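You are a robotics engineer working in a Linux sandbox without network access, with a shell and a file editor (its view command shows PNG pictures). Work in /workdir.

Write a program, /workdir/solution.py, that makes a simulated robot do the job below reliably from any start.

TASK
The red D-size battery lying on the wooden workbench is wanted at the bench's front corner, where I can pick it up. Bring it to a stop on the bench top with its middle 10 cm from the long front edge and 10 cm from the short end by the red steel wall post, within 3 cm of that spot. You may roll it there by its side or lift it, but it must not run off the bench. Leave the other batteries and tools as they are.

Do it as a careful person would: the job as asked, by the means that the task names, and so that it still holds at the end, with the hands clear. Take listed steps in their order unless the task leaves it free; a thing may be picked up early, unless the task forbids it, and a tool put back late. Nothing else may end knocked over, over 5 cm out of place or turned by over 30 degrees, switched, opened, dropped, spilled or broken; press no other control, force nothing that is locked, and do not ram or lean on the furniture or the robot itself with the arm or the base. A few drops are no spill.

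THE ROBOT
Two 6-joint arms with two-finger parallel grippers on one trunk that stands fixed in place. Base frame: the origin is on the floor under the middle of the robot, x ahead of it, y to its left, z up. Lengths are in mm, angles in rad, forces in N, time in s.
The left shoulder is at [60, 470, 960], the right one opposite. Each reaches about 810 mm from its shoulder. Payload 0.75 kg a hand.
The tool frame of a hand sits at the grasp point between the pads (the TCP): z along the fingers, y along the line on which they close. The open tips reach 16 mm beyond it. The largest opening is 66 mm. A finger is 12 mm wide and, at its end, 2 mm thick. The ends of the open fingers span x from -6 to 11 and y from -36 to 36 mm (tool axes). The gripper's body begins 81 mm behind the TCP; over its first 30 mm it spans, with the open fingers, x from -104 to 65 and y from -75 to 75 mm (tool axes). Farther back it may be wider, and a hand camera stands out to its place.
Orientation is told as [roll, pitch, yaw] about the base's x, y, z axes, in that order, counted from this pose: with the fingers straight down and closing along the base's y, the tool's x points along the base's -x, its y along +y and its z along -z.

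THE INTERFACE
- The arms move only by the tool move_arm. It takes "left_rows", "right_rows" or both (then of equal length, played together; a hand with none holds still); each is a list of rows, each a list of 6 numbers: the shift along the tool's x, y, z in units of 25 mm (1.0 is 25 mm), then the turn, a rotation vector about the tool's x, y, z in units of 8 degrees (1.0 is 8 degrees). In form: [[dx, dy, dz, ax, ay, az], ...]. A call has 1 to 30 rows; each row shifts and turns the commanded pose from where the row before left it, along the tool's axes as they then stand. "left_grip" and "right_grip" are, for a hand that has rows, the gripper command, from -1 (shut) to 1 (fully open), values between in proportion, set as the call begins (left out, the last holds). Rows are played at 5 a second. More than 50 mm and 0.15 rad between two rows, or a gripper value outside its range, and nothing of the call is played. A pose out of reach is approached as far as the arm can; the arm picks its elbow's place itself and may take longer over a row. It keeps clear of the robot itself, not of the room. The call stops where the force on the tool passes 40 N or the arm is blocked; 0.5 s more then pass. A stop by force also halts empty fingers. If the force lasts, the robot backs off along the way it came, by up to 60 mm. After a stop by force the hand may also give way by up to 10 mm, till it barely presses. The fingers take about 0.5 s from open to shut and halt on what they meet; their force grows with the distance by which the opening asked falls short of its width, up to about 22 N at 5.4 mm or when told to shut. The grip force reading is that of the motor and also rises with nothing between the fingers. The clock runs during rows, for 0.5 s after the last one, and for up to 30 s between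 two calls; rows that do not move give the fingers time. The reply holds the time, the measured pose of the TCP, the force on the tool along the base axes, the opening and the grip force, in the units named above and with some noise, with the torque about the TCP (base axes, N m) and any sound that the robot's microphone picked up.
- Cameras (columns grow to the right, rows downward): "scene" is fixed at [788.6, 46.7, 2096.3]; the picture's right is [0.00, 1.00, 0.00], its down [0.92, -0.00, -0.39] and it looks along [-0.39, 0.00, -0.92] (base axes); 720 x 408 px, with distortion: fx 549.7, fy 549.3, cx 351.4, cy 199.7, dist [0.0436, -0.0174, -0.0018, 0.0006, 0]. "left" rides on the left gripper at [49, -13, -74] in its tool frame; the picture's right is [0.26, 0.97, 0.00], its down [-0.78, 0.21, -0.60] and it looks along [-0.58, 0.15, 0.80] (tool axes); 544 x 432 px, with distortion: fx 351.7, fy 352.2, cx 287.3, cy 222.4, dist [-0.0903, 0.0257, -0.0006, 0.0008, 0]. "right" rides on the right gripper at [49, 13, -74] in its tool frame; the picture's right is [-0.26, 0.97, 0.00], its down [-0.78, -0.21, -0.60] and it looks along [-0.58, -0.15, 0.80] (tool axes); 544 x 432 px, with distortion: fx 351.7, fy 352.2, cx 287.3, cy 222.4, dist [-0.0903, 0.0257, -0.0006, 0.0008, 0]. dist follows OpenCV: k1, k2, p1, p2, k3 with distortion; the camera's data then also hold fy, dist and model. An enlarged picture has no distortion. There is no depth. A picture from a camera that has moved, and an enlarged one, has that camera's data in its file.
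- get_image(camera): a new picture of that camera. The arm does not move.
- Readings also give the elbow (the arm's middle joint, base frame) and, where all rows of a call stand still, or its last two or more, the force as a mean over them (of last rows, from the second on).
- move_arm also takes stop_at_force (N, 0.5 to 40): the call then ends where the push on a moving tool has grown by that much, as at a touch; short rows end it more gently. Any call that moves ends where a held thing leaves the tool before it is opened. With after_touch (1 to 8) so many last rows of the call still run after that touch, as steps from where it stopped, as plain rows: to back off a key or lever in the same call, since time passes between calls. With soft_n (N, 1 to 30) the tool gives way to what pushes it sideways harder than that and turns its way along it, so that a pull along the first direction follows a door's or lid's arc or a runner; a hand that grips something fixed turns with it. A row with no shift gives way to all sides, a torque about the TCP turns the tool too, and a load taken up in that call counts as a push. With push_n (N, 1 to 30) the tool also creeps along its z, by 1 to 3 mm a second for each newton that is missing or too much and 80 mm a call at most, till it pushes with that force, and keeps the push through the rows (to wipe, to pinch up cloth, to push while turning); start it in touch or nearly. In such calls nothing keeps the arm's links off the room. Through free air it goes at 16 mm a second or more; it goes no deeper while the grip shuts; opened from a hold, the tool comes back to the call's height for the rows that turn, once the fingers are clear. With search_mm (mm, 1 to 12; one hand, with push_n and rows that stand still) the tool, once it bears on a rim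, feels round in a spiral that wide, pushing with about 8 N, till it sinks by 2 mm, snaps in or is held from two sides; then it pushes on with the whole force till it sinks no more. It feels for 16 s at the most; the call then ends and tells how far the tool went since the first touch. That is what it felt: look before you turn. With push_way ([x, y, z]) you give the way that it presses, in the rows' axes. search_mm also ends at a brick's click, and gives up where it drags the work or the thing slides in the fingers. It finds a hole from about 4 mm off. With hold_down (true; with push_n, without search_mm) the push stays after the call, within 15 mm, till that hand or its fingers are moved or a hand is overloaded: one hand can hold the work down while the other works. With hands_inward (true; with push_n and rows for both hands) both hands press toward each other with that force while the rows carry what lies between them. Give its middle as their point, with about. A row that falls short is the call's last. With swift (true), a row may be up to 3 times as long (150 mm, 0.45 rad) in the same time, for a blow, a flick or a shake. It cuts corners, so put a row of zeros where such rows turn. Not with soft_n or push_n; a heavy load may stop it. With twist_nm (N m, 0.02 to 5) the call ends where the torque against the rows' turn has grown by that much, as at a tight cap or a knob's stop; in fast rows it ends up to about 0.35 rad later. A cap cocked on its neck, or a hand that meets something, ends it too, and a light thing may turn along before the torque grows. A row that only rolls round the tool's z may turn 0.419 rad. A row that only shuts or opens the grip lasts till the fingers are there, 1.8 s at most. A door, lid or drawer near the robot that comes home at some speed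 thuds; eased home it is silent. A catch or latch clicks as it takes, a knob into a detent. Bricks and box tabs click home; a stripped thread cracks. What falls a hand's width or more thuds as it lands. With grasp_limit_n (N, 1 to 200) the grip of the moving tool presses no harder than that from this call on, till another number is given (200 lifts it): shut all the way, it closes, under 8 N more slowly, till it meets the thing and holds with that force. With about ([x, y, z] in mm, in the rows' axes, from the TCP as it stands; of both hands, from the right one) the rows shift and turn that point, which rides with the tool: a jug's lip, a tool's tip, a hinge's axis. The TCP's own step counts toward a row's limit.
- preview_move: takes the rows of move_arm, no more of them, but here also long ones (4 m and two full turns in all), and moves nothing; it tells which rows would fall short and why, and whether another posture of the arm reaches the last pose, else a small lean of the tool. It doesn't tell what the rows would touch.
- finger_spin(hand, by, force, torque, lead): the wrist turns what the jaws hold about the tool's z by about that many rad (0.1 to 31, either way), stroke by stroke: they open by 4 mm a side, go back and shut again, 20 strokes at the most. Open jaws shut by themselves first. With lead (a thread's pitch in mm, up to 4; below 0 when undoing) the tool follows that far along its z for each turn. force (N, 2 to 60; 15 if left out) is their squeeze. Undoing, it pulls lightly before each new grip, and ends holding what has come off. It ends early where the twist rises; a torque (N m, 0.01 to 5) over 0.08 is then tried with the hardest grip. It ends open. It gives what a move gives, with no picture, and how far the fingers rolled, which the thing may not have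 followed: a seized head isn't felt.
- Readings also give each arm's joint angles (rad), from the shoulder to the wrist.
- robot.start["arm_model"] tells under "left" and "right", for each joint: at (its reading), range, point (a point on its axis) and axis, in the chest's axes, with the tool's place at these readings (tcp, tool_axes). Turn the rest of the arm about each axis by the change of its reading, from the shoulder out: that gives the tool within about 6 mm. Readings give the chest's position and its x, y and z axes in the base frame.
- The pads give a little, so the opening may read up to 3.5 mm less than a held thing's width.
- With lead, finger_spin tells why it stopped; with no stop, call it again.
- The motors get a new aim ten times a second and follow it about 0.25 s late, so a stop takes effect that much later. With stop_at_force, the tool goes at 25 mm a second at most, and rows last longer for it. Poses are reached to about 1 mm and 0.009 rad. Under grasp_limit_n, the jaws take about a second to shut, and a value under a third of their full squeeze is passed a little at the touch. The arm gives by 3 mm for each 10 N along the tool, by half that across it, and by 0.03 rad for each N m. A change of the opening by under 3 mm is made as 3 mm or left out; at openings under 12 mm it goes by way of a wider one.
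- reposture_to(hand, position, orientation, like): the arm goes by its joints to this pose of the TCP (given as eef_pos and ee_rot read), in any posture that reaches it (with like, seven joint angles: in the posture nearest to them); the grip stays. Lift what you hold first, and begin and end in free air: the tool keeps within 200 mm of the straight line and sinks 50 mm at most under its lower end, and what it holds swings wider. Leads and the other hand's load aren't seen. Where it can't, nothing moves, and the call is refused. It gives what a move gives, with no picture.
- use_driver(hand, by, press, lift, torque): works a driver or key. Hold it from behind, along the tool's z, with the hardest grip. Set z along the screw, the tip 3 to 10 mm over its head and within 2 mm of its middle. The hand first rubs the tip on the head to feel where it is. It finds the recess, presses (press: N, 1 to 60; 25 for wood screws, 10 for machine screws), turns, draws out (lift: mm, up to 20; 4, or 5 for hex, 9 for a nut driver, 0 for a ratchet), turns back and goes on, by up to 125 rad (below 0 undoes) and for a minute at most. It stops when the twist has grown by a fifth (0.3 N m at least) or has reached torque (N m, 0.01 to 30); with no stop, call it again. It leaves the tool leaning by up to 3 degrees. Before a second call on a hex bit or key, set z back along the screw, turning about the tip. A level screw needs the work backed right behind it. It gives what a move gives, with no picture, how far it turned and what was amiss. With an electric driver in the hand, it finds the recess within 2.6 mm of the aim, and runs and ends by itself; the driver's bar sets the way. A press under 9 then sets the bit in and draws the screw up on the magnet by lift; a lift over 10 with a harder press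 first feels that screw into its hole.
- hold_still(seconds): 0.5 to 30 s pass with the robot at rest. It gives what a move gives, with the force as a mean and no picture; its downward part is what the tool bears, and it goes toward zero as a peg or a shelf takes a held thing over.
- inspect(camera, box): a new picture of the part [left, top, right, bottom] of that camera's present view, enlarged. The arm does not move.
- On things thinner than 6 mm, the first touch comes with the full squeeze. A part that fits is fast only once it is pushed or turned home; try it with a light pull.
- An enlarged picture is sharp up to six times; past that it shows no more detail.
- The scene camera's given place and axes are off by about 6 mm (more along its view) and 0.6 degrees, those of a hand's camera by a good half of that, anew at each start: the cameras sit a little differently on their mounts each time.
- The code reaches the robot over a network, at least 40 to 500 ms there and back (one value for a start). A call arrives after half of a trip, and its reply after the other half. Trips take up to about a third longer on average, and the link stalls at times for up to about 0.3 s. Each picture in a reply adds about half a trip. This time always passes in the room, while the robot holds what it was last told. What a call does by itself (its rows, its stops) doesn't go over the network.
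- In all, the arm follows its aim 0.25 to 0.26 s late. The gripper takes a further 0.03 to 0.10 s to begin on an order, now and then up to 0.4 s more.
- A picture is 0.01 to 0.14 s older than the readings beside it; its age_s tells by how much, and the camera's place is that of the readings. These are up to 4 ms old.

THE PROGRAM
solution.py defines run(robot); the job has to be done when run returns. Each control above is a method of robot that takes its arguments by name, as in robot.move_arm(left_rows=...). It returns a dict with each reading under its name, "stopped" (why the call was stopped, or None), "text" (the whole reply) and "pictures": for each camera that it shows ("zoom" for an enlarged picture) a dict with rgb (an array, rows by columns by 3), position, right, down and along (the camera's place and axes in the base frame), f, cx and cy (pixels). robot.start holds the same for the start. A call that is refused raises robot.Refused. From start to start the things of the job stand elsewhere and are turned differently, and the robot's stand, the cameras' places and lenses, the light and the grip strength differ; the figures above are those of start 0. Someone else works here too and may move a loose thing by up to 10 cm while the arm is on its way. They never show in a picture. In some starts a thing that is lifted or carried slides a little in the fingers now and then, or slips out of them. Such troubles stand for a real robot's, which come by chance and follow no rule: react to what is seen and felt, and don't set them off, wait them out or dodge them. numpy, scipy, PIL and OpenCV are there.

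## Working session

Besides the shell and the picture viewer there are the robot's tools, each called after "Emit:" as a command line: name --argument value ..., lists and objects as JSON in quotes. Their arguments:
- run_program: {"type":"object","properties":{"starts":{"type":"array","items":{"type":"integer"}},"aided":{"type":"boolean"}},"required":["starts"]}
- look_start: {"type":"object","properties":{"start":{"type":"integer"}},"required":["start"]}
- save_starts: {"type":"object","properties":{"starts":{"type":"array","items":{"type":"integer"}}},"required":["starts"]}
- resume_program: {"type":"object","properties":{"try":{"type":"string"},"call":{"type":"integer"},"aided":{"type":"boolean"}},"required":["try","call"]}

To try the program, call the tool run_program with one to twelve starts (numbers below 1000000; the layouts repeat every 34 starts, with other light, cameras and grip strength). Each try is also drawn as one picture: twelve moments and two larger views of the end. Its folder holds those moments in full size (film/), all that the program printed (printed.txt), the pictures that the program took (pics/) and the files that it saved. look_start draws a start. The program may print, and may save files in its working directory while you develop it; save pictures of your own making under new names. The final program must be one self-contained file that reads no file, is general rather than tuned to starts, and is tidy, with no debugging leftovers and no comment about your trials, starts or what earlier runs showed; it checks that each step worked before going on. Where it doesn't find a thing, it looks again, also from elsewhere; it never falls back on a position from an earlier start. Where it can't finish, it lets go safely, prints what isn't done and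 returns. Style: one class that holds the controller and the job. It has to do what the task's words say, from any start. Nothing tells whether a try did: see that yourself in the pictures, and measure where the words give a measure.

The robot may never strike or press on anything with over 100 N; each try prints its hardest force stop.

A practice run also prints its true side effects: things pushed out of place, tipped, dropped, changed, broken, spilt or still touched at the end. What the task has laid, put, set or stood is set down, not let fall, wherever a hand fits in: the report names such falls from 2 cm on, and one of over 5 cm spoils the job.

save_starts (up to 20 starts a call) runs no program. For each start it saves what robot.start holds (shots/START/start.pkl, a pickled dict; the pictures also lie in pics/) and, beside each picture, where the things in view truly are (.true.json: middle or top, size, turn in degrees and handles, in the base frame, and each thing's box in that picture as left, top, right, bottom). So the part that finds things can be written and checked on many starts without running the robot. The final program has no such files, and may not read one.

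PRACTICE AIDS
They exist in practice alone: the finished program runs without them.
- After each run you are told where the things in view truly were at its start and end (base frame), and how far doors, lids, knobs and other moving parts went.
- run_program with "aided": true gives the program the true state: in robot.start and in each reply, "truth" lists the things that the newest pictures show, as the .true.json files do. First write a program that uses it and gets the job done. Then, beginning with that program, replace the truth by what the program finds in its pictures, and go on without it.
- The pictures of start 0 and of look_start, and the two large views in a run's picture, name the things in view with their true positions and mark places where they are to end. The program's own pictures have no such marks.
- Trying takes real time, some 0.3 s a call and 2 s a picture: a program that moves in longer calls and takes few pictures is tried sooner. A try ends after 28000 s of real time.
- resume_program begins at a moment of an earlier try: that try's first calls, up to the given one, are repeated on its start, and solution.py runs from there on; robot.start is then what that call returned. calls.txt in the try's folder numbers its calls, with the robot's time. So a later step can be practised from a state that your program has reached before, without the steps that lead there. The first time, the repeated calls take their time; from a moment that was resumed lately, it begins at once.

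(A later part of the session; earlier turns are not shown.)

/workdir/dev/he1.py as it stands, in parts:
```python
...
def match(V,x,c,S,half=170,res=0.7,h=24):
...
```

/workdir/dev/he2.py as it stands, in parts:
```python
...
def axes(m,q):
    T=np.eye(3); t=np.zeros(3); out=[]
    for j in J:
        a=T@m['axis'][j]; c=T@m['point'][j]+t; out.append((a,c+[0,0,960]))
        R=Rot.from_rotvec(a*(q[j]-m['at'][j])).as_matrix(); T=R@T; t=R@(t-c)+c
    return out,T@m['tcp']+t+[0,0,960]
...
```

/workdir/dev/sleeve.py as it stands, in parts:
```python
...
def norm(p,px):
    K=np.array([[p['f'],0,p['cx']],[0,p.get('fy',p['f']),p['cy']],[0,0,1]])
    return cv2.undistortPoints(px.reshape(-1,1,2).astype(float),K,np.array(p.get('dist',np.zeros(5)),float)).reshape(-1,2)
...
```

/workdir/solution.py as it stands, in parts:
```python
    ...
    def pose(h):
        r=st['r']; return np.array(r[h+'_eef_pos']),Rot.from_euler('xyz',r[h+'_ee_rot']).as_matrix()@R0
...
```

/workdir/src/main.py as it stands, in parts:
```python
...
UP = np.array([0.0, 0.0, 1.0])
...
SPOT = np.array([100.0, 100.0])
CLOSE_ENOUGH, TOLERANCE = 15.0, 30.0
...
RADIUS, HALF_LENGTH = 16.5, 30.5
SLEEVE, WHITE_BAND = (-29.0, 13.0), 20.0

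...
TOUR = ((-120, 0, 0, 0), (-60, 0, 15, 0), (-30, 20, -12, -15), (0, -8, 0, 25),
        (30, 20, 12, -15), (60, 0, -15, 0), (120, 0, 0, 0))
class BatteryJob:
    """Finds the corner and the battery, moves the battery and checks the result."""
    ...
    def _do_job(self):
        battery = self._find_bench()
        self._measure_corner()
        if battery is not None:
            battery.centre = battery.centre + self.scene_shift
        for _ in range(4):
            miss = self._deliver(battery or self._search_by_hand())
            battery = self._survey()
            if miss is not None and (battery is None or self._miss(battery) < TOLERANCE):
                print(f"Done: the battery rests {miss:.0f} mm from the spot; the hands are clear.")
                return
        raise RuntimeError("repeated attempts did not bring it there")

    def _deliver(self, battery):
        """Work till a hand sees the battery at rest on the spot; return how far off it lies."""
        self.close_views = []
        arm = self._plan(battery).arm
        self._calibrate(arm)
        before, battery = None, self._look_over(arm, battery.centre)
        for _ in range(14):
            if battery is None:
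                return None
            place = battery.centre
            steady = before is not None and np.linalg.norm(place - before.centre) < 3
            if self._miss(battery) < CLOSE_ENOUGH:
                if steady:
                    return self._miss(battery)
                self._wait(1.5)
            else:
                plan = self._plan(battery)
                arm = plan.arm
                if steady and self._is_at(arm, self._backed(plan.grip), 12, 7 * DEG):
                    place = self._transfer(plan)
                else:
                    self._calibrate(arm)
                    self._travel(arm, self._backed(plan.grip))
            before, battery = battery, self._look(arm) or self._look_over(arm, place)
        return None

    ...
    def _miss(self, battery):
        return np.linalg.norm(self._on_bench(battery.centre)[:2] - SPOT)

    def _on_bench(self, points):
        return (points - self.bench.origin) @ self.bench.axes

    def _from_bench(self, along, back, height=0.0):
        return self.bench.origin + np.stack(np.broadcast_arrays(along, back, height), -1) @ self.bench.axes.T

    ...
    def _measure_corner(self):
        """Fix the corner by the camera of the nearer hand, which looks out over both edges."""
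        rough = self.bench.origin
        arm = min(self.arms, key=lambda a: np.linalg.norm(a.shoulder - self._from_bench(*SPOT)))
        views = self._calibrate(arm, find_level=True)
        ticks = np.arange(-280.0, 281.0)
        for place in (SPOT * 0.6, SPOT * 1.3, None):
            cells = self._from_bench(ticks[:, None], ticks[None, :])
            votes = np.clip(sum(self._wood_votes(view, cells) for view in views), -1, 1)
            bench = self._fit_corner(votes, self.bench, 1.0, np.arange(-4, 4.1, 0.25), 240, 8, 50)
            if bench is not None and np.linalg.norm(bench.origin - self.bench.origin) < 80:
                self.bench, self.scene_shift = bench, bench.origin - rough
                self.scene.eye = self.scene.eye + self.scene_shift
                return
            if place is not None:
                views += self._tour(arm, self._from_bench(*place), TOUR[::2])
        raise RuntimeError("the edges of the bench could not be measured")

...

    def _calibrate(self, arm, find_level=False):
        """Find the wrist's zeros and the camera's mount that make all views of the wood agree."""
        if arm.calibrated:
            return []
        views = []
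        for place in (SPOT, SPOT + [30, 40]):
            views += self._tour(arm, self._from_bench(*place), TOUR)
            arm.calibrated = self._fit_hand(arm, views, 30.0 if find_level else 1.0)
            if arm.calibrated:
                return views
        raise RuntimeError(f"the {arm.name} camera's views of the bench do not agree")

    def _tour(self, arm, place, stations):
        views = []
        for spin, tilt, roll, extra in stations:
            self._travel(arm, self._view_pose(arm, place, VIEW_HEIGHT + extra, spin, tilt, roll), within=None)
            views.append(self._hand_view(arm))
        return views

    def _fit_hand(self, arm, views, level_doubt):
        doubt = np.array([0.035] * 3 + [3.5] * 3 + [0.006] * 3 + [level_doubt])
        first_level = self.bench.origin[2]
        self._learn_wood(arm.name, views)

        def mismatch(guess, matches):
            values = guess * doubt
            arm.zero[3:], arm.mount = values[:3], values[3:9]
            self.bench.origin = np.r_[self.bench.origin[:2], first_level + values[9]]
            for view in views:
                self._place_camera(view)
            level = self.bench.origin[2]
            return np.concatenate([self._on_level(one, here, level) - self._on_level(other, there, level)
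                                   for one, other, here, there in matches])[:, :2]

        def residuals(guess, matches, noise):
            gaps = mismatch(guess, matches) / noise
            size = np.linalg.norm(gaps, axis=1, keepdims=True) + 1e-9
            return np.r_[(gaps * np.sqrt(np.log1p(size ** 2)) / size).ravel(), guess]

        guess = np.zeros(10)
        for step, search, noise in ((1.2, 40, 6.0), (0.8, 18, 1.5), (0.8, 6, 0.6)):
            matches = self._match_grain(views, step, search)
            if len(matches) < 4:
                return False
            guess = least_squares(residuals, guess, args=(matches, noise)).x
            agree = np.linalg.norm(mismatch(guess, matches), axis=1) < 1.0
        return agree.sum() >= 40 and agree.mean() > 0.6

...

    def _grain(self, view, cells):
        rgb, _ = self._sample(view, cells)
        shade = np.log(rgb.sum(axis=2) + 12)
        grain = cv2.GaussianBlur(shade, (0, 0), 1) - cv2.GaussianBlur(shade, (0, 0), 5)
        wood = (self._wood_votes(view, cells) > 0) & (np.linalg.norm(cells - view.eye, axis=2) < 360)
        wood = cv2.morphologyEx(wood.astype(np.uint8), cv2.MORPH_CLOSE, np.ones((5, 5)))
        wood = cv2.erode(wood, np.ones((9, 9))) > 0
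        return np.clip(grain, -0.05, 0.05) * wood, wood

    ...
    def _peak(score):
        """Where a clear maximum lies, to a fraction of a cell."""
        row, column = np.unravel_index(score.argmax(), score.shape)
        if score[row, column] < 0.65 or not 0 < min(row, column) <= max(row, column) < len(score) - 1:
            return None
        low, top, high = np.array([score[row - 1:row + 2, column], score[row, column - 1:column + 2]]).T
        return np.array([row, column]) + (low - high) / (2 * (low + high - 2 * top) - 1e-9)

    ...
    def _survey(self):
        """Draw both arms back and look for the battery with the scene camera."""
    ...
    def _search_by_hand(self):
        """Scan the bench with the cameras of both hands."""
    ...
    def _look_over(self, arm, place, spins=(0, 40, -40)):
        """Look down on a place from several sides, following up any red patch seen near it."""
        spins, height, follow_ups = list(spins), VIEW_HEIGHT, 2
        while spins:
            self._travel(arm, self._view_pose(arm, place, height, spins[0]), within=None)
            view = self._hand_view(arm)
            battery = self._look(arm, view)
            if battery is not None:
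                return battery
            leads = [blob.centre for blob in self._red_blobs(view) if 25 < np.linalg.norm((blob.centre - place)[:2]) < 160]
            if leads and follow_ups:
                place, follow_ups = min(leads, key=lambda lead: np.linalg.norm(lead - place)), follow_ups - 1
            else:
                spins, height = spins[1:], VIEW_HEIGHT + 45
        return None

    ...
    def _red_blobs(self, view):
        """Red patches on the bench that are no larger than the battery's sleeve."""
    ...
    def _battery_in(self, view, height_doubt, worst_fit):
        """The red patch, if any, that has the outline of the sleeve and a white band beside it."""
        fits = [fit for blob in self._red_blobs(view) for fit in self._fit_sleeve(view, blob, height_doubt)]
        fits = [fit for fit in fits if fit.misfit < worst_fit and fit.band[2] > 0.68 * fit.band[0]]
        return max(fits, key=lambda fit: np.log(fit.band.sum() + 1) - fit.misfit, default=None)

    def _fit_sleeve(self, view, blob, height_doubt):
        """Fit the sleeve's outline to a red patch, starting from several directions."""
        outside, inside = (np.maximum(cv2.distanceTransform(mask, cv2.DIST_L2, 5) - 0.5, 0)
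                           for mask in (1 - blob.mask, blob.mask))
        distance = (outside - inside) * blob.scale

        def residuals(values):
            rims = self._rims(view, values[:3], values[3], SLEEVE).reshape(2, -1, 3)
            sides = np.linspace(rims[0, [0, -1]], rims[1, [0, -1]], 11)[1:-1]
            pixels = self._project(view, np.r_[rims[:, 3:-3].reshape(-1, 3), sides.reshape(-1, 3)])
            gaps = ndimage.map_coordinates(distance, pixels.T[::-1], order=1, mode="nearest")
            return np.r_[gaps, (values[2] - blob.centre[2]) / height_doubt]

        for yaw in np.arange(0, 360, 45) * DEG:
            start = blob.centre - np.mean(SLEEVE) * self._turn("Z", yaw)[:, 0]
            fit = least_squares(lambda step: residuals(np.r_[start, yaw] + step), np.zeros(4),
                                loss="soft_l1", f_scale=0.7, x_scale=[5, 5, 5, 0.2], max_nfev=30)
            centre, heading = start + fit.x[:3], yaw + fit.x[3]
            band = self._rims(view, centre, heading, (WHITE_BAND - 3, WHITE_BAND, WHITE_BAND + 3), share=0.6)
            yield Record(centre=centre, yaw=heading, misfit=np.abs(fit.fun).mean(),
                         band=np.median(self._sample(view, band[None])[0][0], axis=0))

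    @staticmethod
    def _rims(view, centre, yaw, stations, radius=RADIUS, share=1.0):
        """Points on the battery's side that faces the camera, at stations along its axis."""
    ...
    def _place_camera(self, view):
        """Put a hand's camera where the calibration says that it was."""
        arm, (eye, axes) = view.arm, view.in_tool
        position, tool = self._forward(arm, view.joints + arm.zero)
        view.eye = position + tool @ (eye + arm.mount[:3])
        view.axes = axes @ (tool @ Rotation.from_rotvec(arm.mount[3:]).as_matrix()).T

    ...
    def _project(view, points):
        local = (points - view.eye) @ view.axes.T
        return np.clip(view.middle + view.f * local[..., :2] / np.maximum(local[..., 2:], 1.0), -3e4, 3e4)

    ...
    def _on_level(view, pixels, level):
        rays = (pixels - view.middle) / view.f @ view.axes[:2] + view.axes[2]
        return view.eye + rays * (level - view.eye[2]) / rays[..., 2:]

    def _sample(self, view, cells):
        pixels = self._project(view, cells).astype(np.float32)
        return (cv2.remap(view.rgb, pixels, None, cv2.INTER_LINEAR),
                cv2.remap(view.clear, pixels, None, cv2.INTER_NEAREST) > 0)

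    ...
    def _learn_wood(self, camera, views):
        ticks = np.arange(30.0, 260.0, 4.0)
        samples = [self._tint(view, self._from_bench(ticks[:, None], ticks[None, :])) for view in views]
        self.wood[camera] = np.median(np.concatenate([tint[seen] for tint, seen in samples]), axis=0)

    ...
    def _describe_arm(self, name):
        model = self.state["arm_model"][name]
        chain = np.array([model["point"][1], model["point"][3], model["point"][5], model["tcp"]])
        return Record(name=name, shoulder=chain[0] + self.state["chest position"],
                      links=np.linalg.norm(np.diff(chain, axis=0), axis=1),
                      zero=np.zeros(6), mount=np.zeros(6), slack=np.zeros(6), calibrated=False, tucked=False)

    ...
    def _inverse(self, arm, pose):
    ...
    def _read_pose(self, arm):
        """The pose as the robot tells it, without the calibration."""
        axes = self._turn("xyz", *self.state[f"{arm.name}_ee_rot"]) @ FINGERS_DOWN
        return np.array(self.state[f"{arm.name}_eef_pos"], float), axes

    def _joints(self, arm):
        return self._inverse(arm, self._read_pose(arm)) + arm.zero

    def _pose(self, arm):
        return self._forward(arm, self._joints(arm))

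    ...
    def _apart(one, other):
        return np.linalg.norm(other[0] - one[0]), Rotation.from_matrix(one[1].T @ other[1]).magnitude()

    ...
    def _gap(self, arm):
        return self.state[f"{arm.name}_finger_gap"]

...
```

View /workdir/dev/a.png

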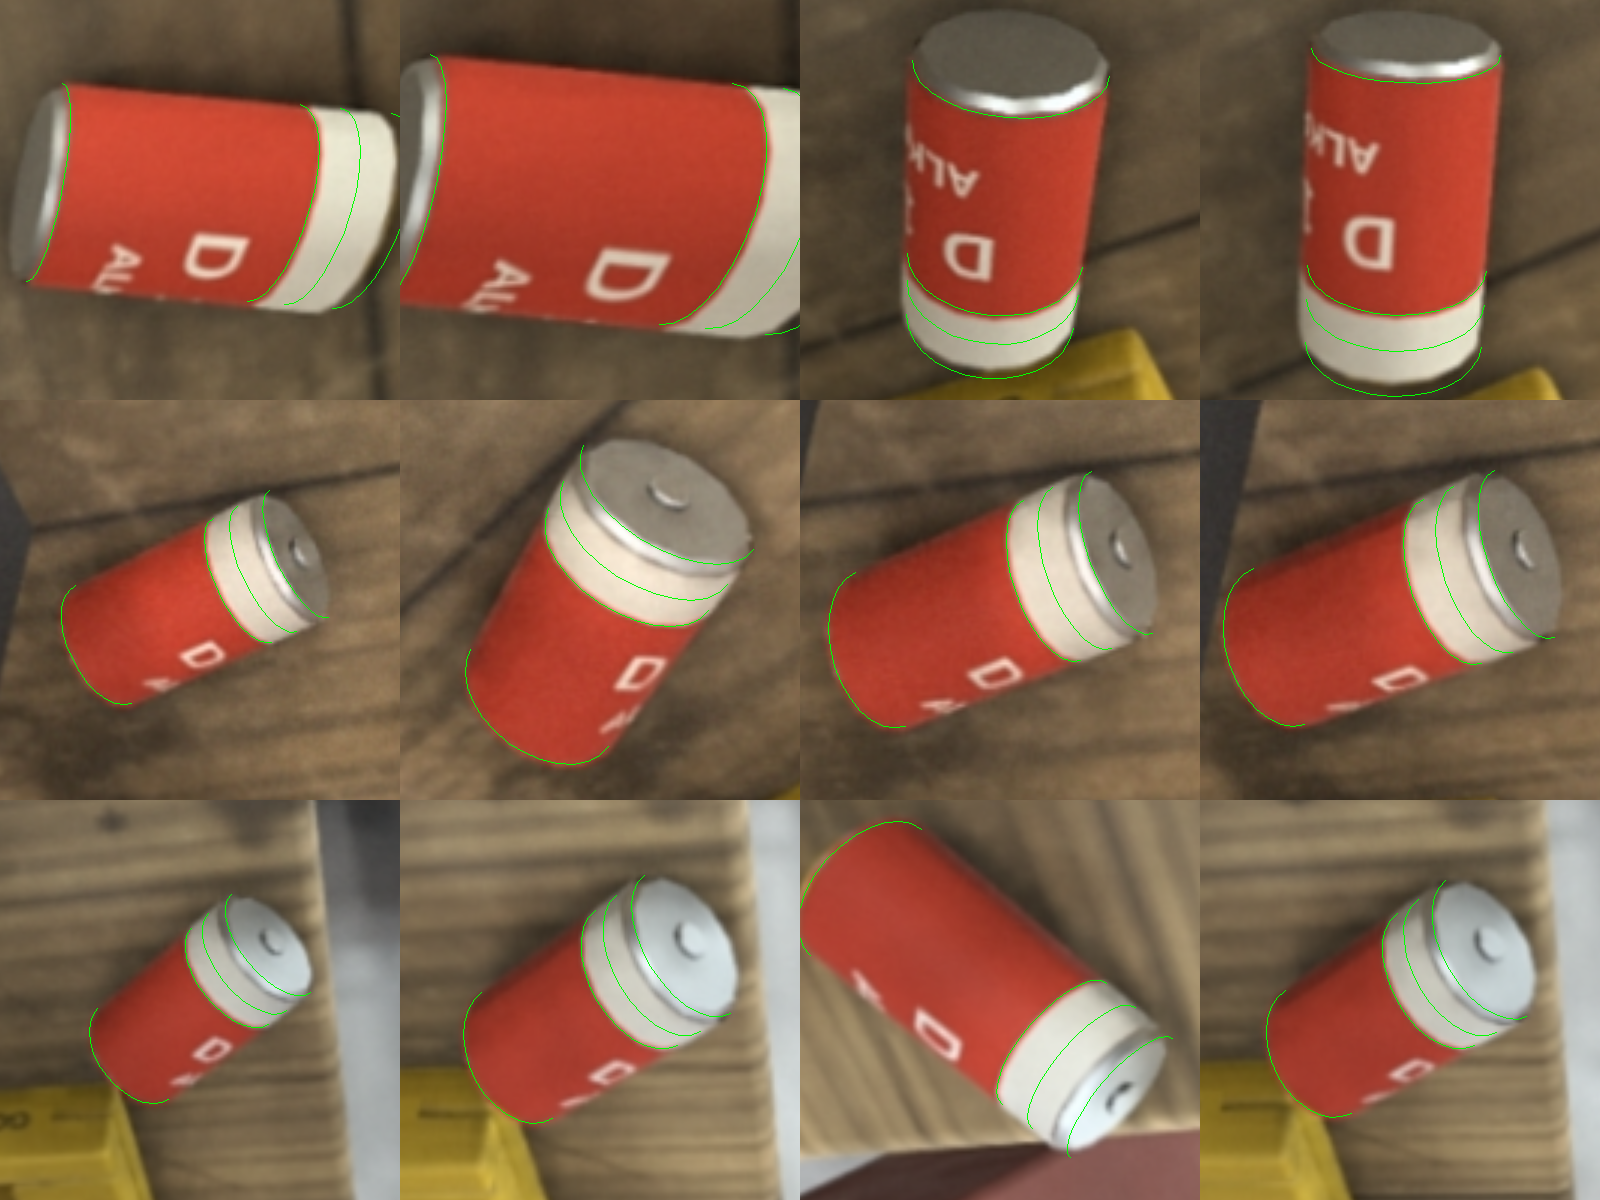

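```bash
cd /workdir/src && python - <<'E'
s=open('main.py').read()
def rep(a,b,n=1):
    global s
    assert s.count(a)==n,(a,s.count(a))
    s=s.replace(a,b)
rep("SLEEVE, WHITE_BAND = (-29.0, 13.0), 20.0","SLEEVE, WHITE_BAND = (-29.0, 13.5), (16.0, 20.0, 24.0)")
rep('''        fits = [fit for fit in fits if fit.misfit < worst_fit and fit.band[2] > 0.68 * fit.band[0]]
        return max(fits, key=lambda fit: np.log(fit.band.sum() + 1) - fit.misfit, default=None)
''','''        fits = [fit for fit in fits if fit.misfit < worst_fit and fit.banded]
        return max(fits, key=lambda fit: np.log(fit.whiteness + 1) - fit.misfit, default=None)
''')
rep('''            band = self._rims(view, centre, heading, (WHITE_BAND - 3, WHITE_BAND, WHITE_BAND + 3), share=0.6)
            yield Record(centre=centre, yaw=heading, misfit=np.abs(fit.fun).mean(),
                         band=np.median(self._sample(view, band[None])[0][0], axis=0))
''','''            band = self._sample(view, self._rims(view, centre, heading, WHITE_BAND, share=0.8)[None])[0][0]
            red, green, blue = np.median(band, axis=0)
            yield Record(centre=centre, yaw=heading, misfit=np.abs(fit.fun).mean(),
                         banded=blue > 0.65 * red and green > 0.6 * sleeve_red,
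                         whiteness=blue + np.percentile(band[:, 2], 10))
''')
rep('''        distance = (outside - inside) * blob.scale
''','''        distance = (outside - inside) * blob.scale
        sleeve_red = np.median(view.rgb[blob.mask > 0, 0])
''')
rep('''            leads = [blob.centre for blob in self._red_blobs(view) if 25 < np.linalg.norm((blob.centre - place)[:2]) < 160]
''','''            leads = [blob.centre for blob in self._red_blobs(view) if 12 < np.linalg.norm((blob.centre - place)[:2]) < 160]
''')
rep('''        for _ in range(4):
            miss = self._deliver(battery or self._search_by_hand())
            battery = self._survey()
            if miss is not None and (battery is None or self._miss(battery) < TOLERANCE):
''','''        miss = None
        for _ in range(5):
            seen_there_before, miss = miss is not None, self._deliver(battery or self._search_by_hand())
            battery = self._survey()
            if miss is not None and (seen_there_before or battery and self._miss(battery) < TOLERANCE):
''')
a=s.index("    def _calibrate(self, arm"); b=s.index("    def _tour(self")
s=s[:a]+'''    def _calibrate(self, arm):
        """Find the arm's zeros and its camera's mount that make all views of the wood agree."""
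        if arm.calibrated:
            return
        views = []
        for place in (SPOT, SPOT + [30, 40]):
            views += self._tour(arm, self._from_bench(*place), TOUR)
            arm.calibrated = self._fit_hand(arm, views)
            if arm.calibrated:
                self.wood_views += views
                return
        raise RuntimeError(f"the {arm.name} camera's views of the bench do not agree")

'''+s[b:]
a=s.index("    def _fit_hand(self"); b=s.index("    def _grain(self")
s=s[:a]+'''    def _fit_hand(self, arm, views):
        """The first hand also finds the height of the bench, the second its own place by the first."""
        wrist_and_mount = [0.035] * 3 + [3.5] * 3 + [0.006] * 3
        doubt = np.array(wrist_and_mount + ([0.03, 25, 25, 4, 0] if self.wood_views else [0, 0, 0, 0, 30]))
        first_origin = self.bench.origin
        self._learn_wood(arm.name, views)

        def mismatch(guess, matches):
            values = guess * doubt
            arm.zero, arm.mount = np.r_[values[9], 0, 0, values[:3]], values[3:9]
            arm.shoulder = arm.told_shoulder + values[10:13]
            self.bench.origin = first_origin + values[13] * UP
            for view in views:
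                self._place_camera(view)
            level = self.bench.origin[2]
            return np.concatenate([self._on_level(match.one, match.here, level)
                                   - self._on_level(match.other, match.there, level) for match in matches])[:, :2]

        def residuals(guess, matches, noise):
            gaps = mismatch(guess, matches) / noise
            size = np.linalg.norm(gaps, axis=1, keepdims=True) + 1e-9
            return np.r_[(gaps * np.sqrt(np.log1p(size ** 2)) / size).ravel(), guess]

        guess = np.zeros(len(doubt))
        for step, search, noises in ((1.3, 42, (15, 3)), (0.8, 18, (1.5,)), (0.8, 6, (0.6,))):
            matches = self._match_grain(views, step, search)
            if len(matches) < 4:
                return False
            for noise in noises:
                guess = least_squares(residuals, guess, args=(matches, noise), ftol=1e-5).x
        agree = np.linalg.norm(mismatch(guess, matches), axis=1) < 1.0
        across = np.concatenate([[match.other.arm is not arm] * len(match.here) for match in matches])
        return agree[~across].sum() >= 30 and agree.mean() > 0.5 and (not self.wood_views or agree[across].sum() >= 15)

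    def _match_grain(self, views, step, search, half=20):
        """Pixels at which one of these views and any other view show the same patch of wood."""
        ticks = np.arange(-search * step, 330.0, step)
        cells = self._from_bench(ticks[:, None], ticks[None, :])
        grains = [(view, *self._grain(view, cells)) for view in views + self.wood_views]
        starts = range(search, len(ticks) - 2 * half - search, half)
        size, matches = 2 * half + 1, []
        for (one, grain, wood), (other, other_grain, other_wood) in combinations(grains, 2):
            if one.arm is not views[0].arm:
                break
            here, there = [], []
            for row, column in product(starts, starts):
                patch = np.s_[row:row + size, column:column + size]
                if not (other_wood[row + half, column + half] and wood[patch].all()):
                    continue
                window = other_grain[row - search:row + size + search, column - search:column + size + search]
                shift = self._peak(cv2.matchTemplate(window, grain[patch], cv2.TM_CCOEFF_NORMED))
                if shift is not None:
                    here.append(cells[row + half, column + half])
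                    there.append(here[-1] + self.bench.axes[:, :2] @ (shift - search) * step)
            if here:
                matches.append(Record(one=one, other=other, here=self._project(one, np.array(here)),
                                      there=self._project(other, np.array(there))))
        return matches

'''+s[b:]
rep('''        views = self._calibrate(arm, find_level=True)
''','''        self._calibrate(arm)
        views = list(self.wood_views)
''')
rep('''        self.close_views = []           # the hands\'''','''        self.wood_views = []            # the views on which the hands were calibrated
        self.close_views = []           # the hands\'''')
rep('''        return Record(name=name, shoulder=chain[0] + self.state["chest position"],
''','''        shoulder = chain[0] + self.state["chest position"]
        return Record(name=name, shoulder=shoulder, told_shoulder=shoulder,
''')
rep('''        view.joints = self._inverse(arm, (position, axes))
''','''        view.joints = self._joints(arm) - arm.zero
''')
rep('''        return self._inverse(arm, self._read_pose(arm)) + arm.zero
''','''        position, axes = self._read_pose(arm)
        return self._inverse(arm, (position + arm.shoulder - arm.told_shoulder, axes)) + arm.zero
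''')
open('main.py','w').write(s)
E
cat > /workdir/src/spy.py <<'E'


# ======== development wrapper ========
import pickle, time, traceback
np.set_printoptions(suppress=True, linewidth=220, precision=1)
class Spy:
    def __init__(s, robot): s.r=robot; s.start=robot.start; s.Refused=robot.Refused; s.log=[('start',{},robot.start)]
    def __getattr__(s, n):
        def f(**kw):
            r=getattr(s.r,n)(**kw); s.log.append((n,kw,r))
            if r.get('stopped') or 'out of reach' in r['text']: print('   !!',len(s.log)-1,r.get('stopped'),'REACH' if 'out of reach' in r['text'] else '')
            return r
        return f
def trace(job):
    J=job; rb=job.robot
    def truth():
        for n,k,r in rb.log[::-1]:
            for t in r.get('truth',[]):
                if t['name']=='d-size battery' and t['centre'][2]<948: return np.array(t['centre']),t['yaw']
            if 'truth' in r and r.get('pictures'): break
    def bat(b): return None if b is None else f"{b.centre} uv {J._on_bench(b.centre)} yaw {np.degrees(b.yaw)%360:.0f} fit {b.misfit:.2f} white {b.whiteness:.0f} truth {truth()}"
    def wrap(name,show):
        f=getattr(J,name)
        def g(*a,**k):
            t=time.process_time(); r=f(*a,**k); m=show(r,*a,**k)
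            if m is not False: print(f"[{len(rb.log)-1:3d} {J.state['t']:5.0f}s cpu{time.process_time()-t:4.1f}] {name}",m)
            return r
        setattr(J,name,g)
    ang=lambda: round(float(np.degrees(np.arctan2(*J.bench.axes[1::-1,0]))),2)
    wrap('_find_bench',lambda r:f"{J.bench.origin} {ang()} {J.wood}")
    wrap('_measure_corner',lambda r:f"{J.bench.origin} {ang()} shift {J.scene_shift} goal {J._from_bench(*SPOT)}")
    wrap('_fit_hand',lambda r,arm,v:f"{arm.name} {r} zero {np.degrees(arm.zero)} mount {arm.mount[:3]} {np.degrees(arm.mount[3:])} shoulder {arm.shoulder-arm.told_shoulder} level {J.bench.origin[2]:.1f}")
    wrap('_match_grain',lambda r,v,st,se:False if se>6 else f"{sum(len(m.here) for m in r)} across {sum(len(m.here) for m in r if m.one.arm is not m.other.arm)}")
    wrap('_battery_in',lambda r,v,*a:f"{v.arm.name if v.arm else 'scene'} {bat(r)}")
    wrap('_plan',lambda r,b:f"{r.arm.name} cost {r.cost:.0f} gap {r.gap} tilt {np.degrees(np.arccos(-r.grip[1][2,2])):.0f} roll {np.degrees(np.arcsin(r.grip[1][2,1])):.0f} skew {(np.degrees(r.heading-b.yaw)+90)%180-90:.0f} grip {r.grip[0]} q {np.degrees(J._inverse(r.arm,r.grip))} place {J._on_bench(r.place[0])} via {J._on_bench(r.route[1][0])}")
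    wrap('_glide',lambda r,arm,pose,*a,**k:f"{r} to h={J._on_bench(pose[0])[2]:.0f} err {J._pose(arm)[0]-pose[0]} {np.degrees(J._apart(J._pose(arm),pose)[1]):.1f} gap {J._gap(arm)}")
    wrap('_set_gap',lambda r,arm,g:f"{g:.0f} -> {J._gap(arm)}")
def run(robot):
    spy=Spy(robot); job=BatteryJob(spy); trace(job)
    try: job.run()
    except Exception: traceback.print_exc(); print(traceback.format_exc())
    finally: pickle.dump(spy.log,open('log.pkl','wb'))
E
cat > /workdir/src/dev.sh <<'E'
cd /workdir/src && python - <<'P'
m=open('main.py').read(); spy=open('spy.py').read()
spy=spy.replace("import pickle, time, traceback","import pickle, time, traceback\n_out=open('trace.txt','w')\ndef print(*a):\n    _out.write(' '.join(map(str,a))+'\\n'); _out.flush()\n    if str(a[0])[:4] in ('Done','Not ','Trac','The '): __import__('builtins').print(*a)")
open('/workdir/solution.py','w').write(m+spy)
P
E
sh dev.sh && cd /workdir && python -c "import solution" && rm -f trace.txt
```

```text
(no output)
```

Emit:
run_program --starts '[2,5,0]' --aided true

```text
start 2: the program ran to its end; ended at 107 s after 46 calls; force stops 0; side effects: none; picture: runs/008_start2/film.png
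truly, at the start (base frame, mm): d-size battery middle [409.0, 265.0, 946.0], turned 63.0 degrees; battery tester minus contact middle [431.0, 353.0, 957.0], slid to -0.0 (shut 0.0, open 8.0); battery tester middle [470.0, 375.0, 948.0], turned 0.0 degrees; d-size battery middle [370.0, 551.0, 950.0], turned 0.0 degrees; battery tester test button middle [522.0, 405.0, 967.0], slid to -0.0 (shut 0.0, open 4.0); d-size battery middle [370.0, 606.0, 950.0], turned 0.0 degrees; battery tray middle [408.0, 583.0, 937.0], turned -90.0 degrees; d-size battery middle [445.0, 606.0, 950.0], turned 0.0 degrees; left nail middle [660.0, 520.0, 1001.0], slid to 0.0 (shut 0.0, open 26.0); flat battery tub middle [410.0, 740.0, 955.0], turned -90.0 degrees; nailing block middle [730.0, 520.0, 962.0], turned 0.0 degrees
truly, at the end (base frame, mm): d-size battery middle [381.0, 191.0, 947.0], turned 63.0 degrees; battery tester minus contact middle [431.0, 353.0, 957.0], slid to -0.0 (shut 0.0, open 8.0); d-size battery middle [370.0, 551.0, 950.0], turned 0.0 degrees; battery tester middle [470.0, 375.0, 948.0], turned 0.0 degrees; d-size battery middle [370.0, 606.0, 950.0], turned 0.0 degrees; battery tester test button middle [522.0, 405.0, 967.0], slid to -0.0 (shut 0.0, open 4.0); battery tray middle [408.0, 583.0, 937.0], turned -90.0 degrees; d-size battery middle [445.0, 606.0, 950.0], turned 0.0 degrees
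truly, parts that move: battery tester minus contact slides from 0 (shut) to 8 (open) mm: -0 at the start, -0 to -0 on the way, -0 at the end; battery tester test button slides from 0 (shut) to 4 (open) mm: -0 at the start, -0 to -0 on the way, -0 at the end; left nail slides from 0 (shut) to 26 (open) mm: 0 at the start, 0 to 0 on the way, 0 at the end
Done: the battery rests 14 mm from the spot; the hands are clear.

start 5: the program ran to its end; ended at 124 s after 58 calls; force stops 0; side effects: none; picture: runs/008_start5/film.png
truly, at the start (base frame, mm): d-size battery middle [478.0, -56.0, 946.0], turned -130.0 degrees; battery tester minus contact middle [600.0, -10.0, 957.0], slid to -0.0 (shut 0.0, open 8.0); battery tester middle [643.0, -22.0, 948.0], turned -45.0 degrees; battery tester test button middle [701.0, -37.0, 967.0], slid to -0.0 (shut 0.0, open 4.0)
truly, at the end (base frame, mm): d-size battery middle [409.0, -126.0, 947.0], turned -131.0 degrees; main bench top top [1167.0, -460.0, 930.0], turned -135.0 degrees
truly, parts that move: battery tester minus contact slides from 0 (shut) to 8 (open) mm: -0 at the start, -0 to -0 on the way, -0 at the end; battery tester test button slides from 0 (shut) to 4 (open) mm: -0 at the start, -0 to -0 on the way, -0 at the end; left nail slides from 0 (shut) to 26 (open) mm: 0 at the start, 0 to 0 on the way, 0 at the end; middle nail slides from 0 (shut) to 26 (open) mm: 0 at the start, 0 to 0 on the way, 0 at the end
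Done: the battery rests 6 mm from the spot; the hands are clear.

start 0: the program ran to its end; ended at 203 s after 84 calls; force stops 0; side effects: none; picture: runs/008_start0/film.png
truly, at the start (base frame, mm): d-size battery middle [568.0, 152.0, 946.0], turned -88.0 degrees; battery tester minus contact middle [642.0, 102.0, 957.0], slid to -0.0 (shut 0.0, open 8.0); battery tester middle [684.0, 91.0, 948.0], turned -45.0 degrees
truly, at the end (base frame, mm): d-size battery middle [404.0, -51.0, 946.0], turned -89.0 degrees
truly, parts that move: battery tester minus contact slides from 0 (shut) to 8 (open) mm: -0 at the start, -0 to -0 on the way, -0 at the end; battery tester test button slides from 0 (shut) to 4 (open) mm: -0 at the start, -0 to -0 on the way, -0 at the end; left nail slides from 0 (shut) to 26 (open) mm: 0 at the start, 0 to 0 on the way, 0 at the end; middle nail slides from 0 (shut) to 26 (open) mm: 0 at the start, 0 to 0 on the way, 0 at the end
Done: the battery rests 4 mm from the spot; the hands are clear.
```

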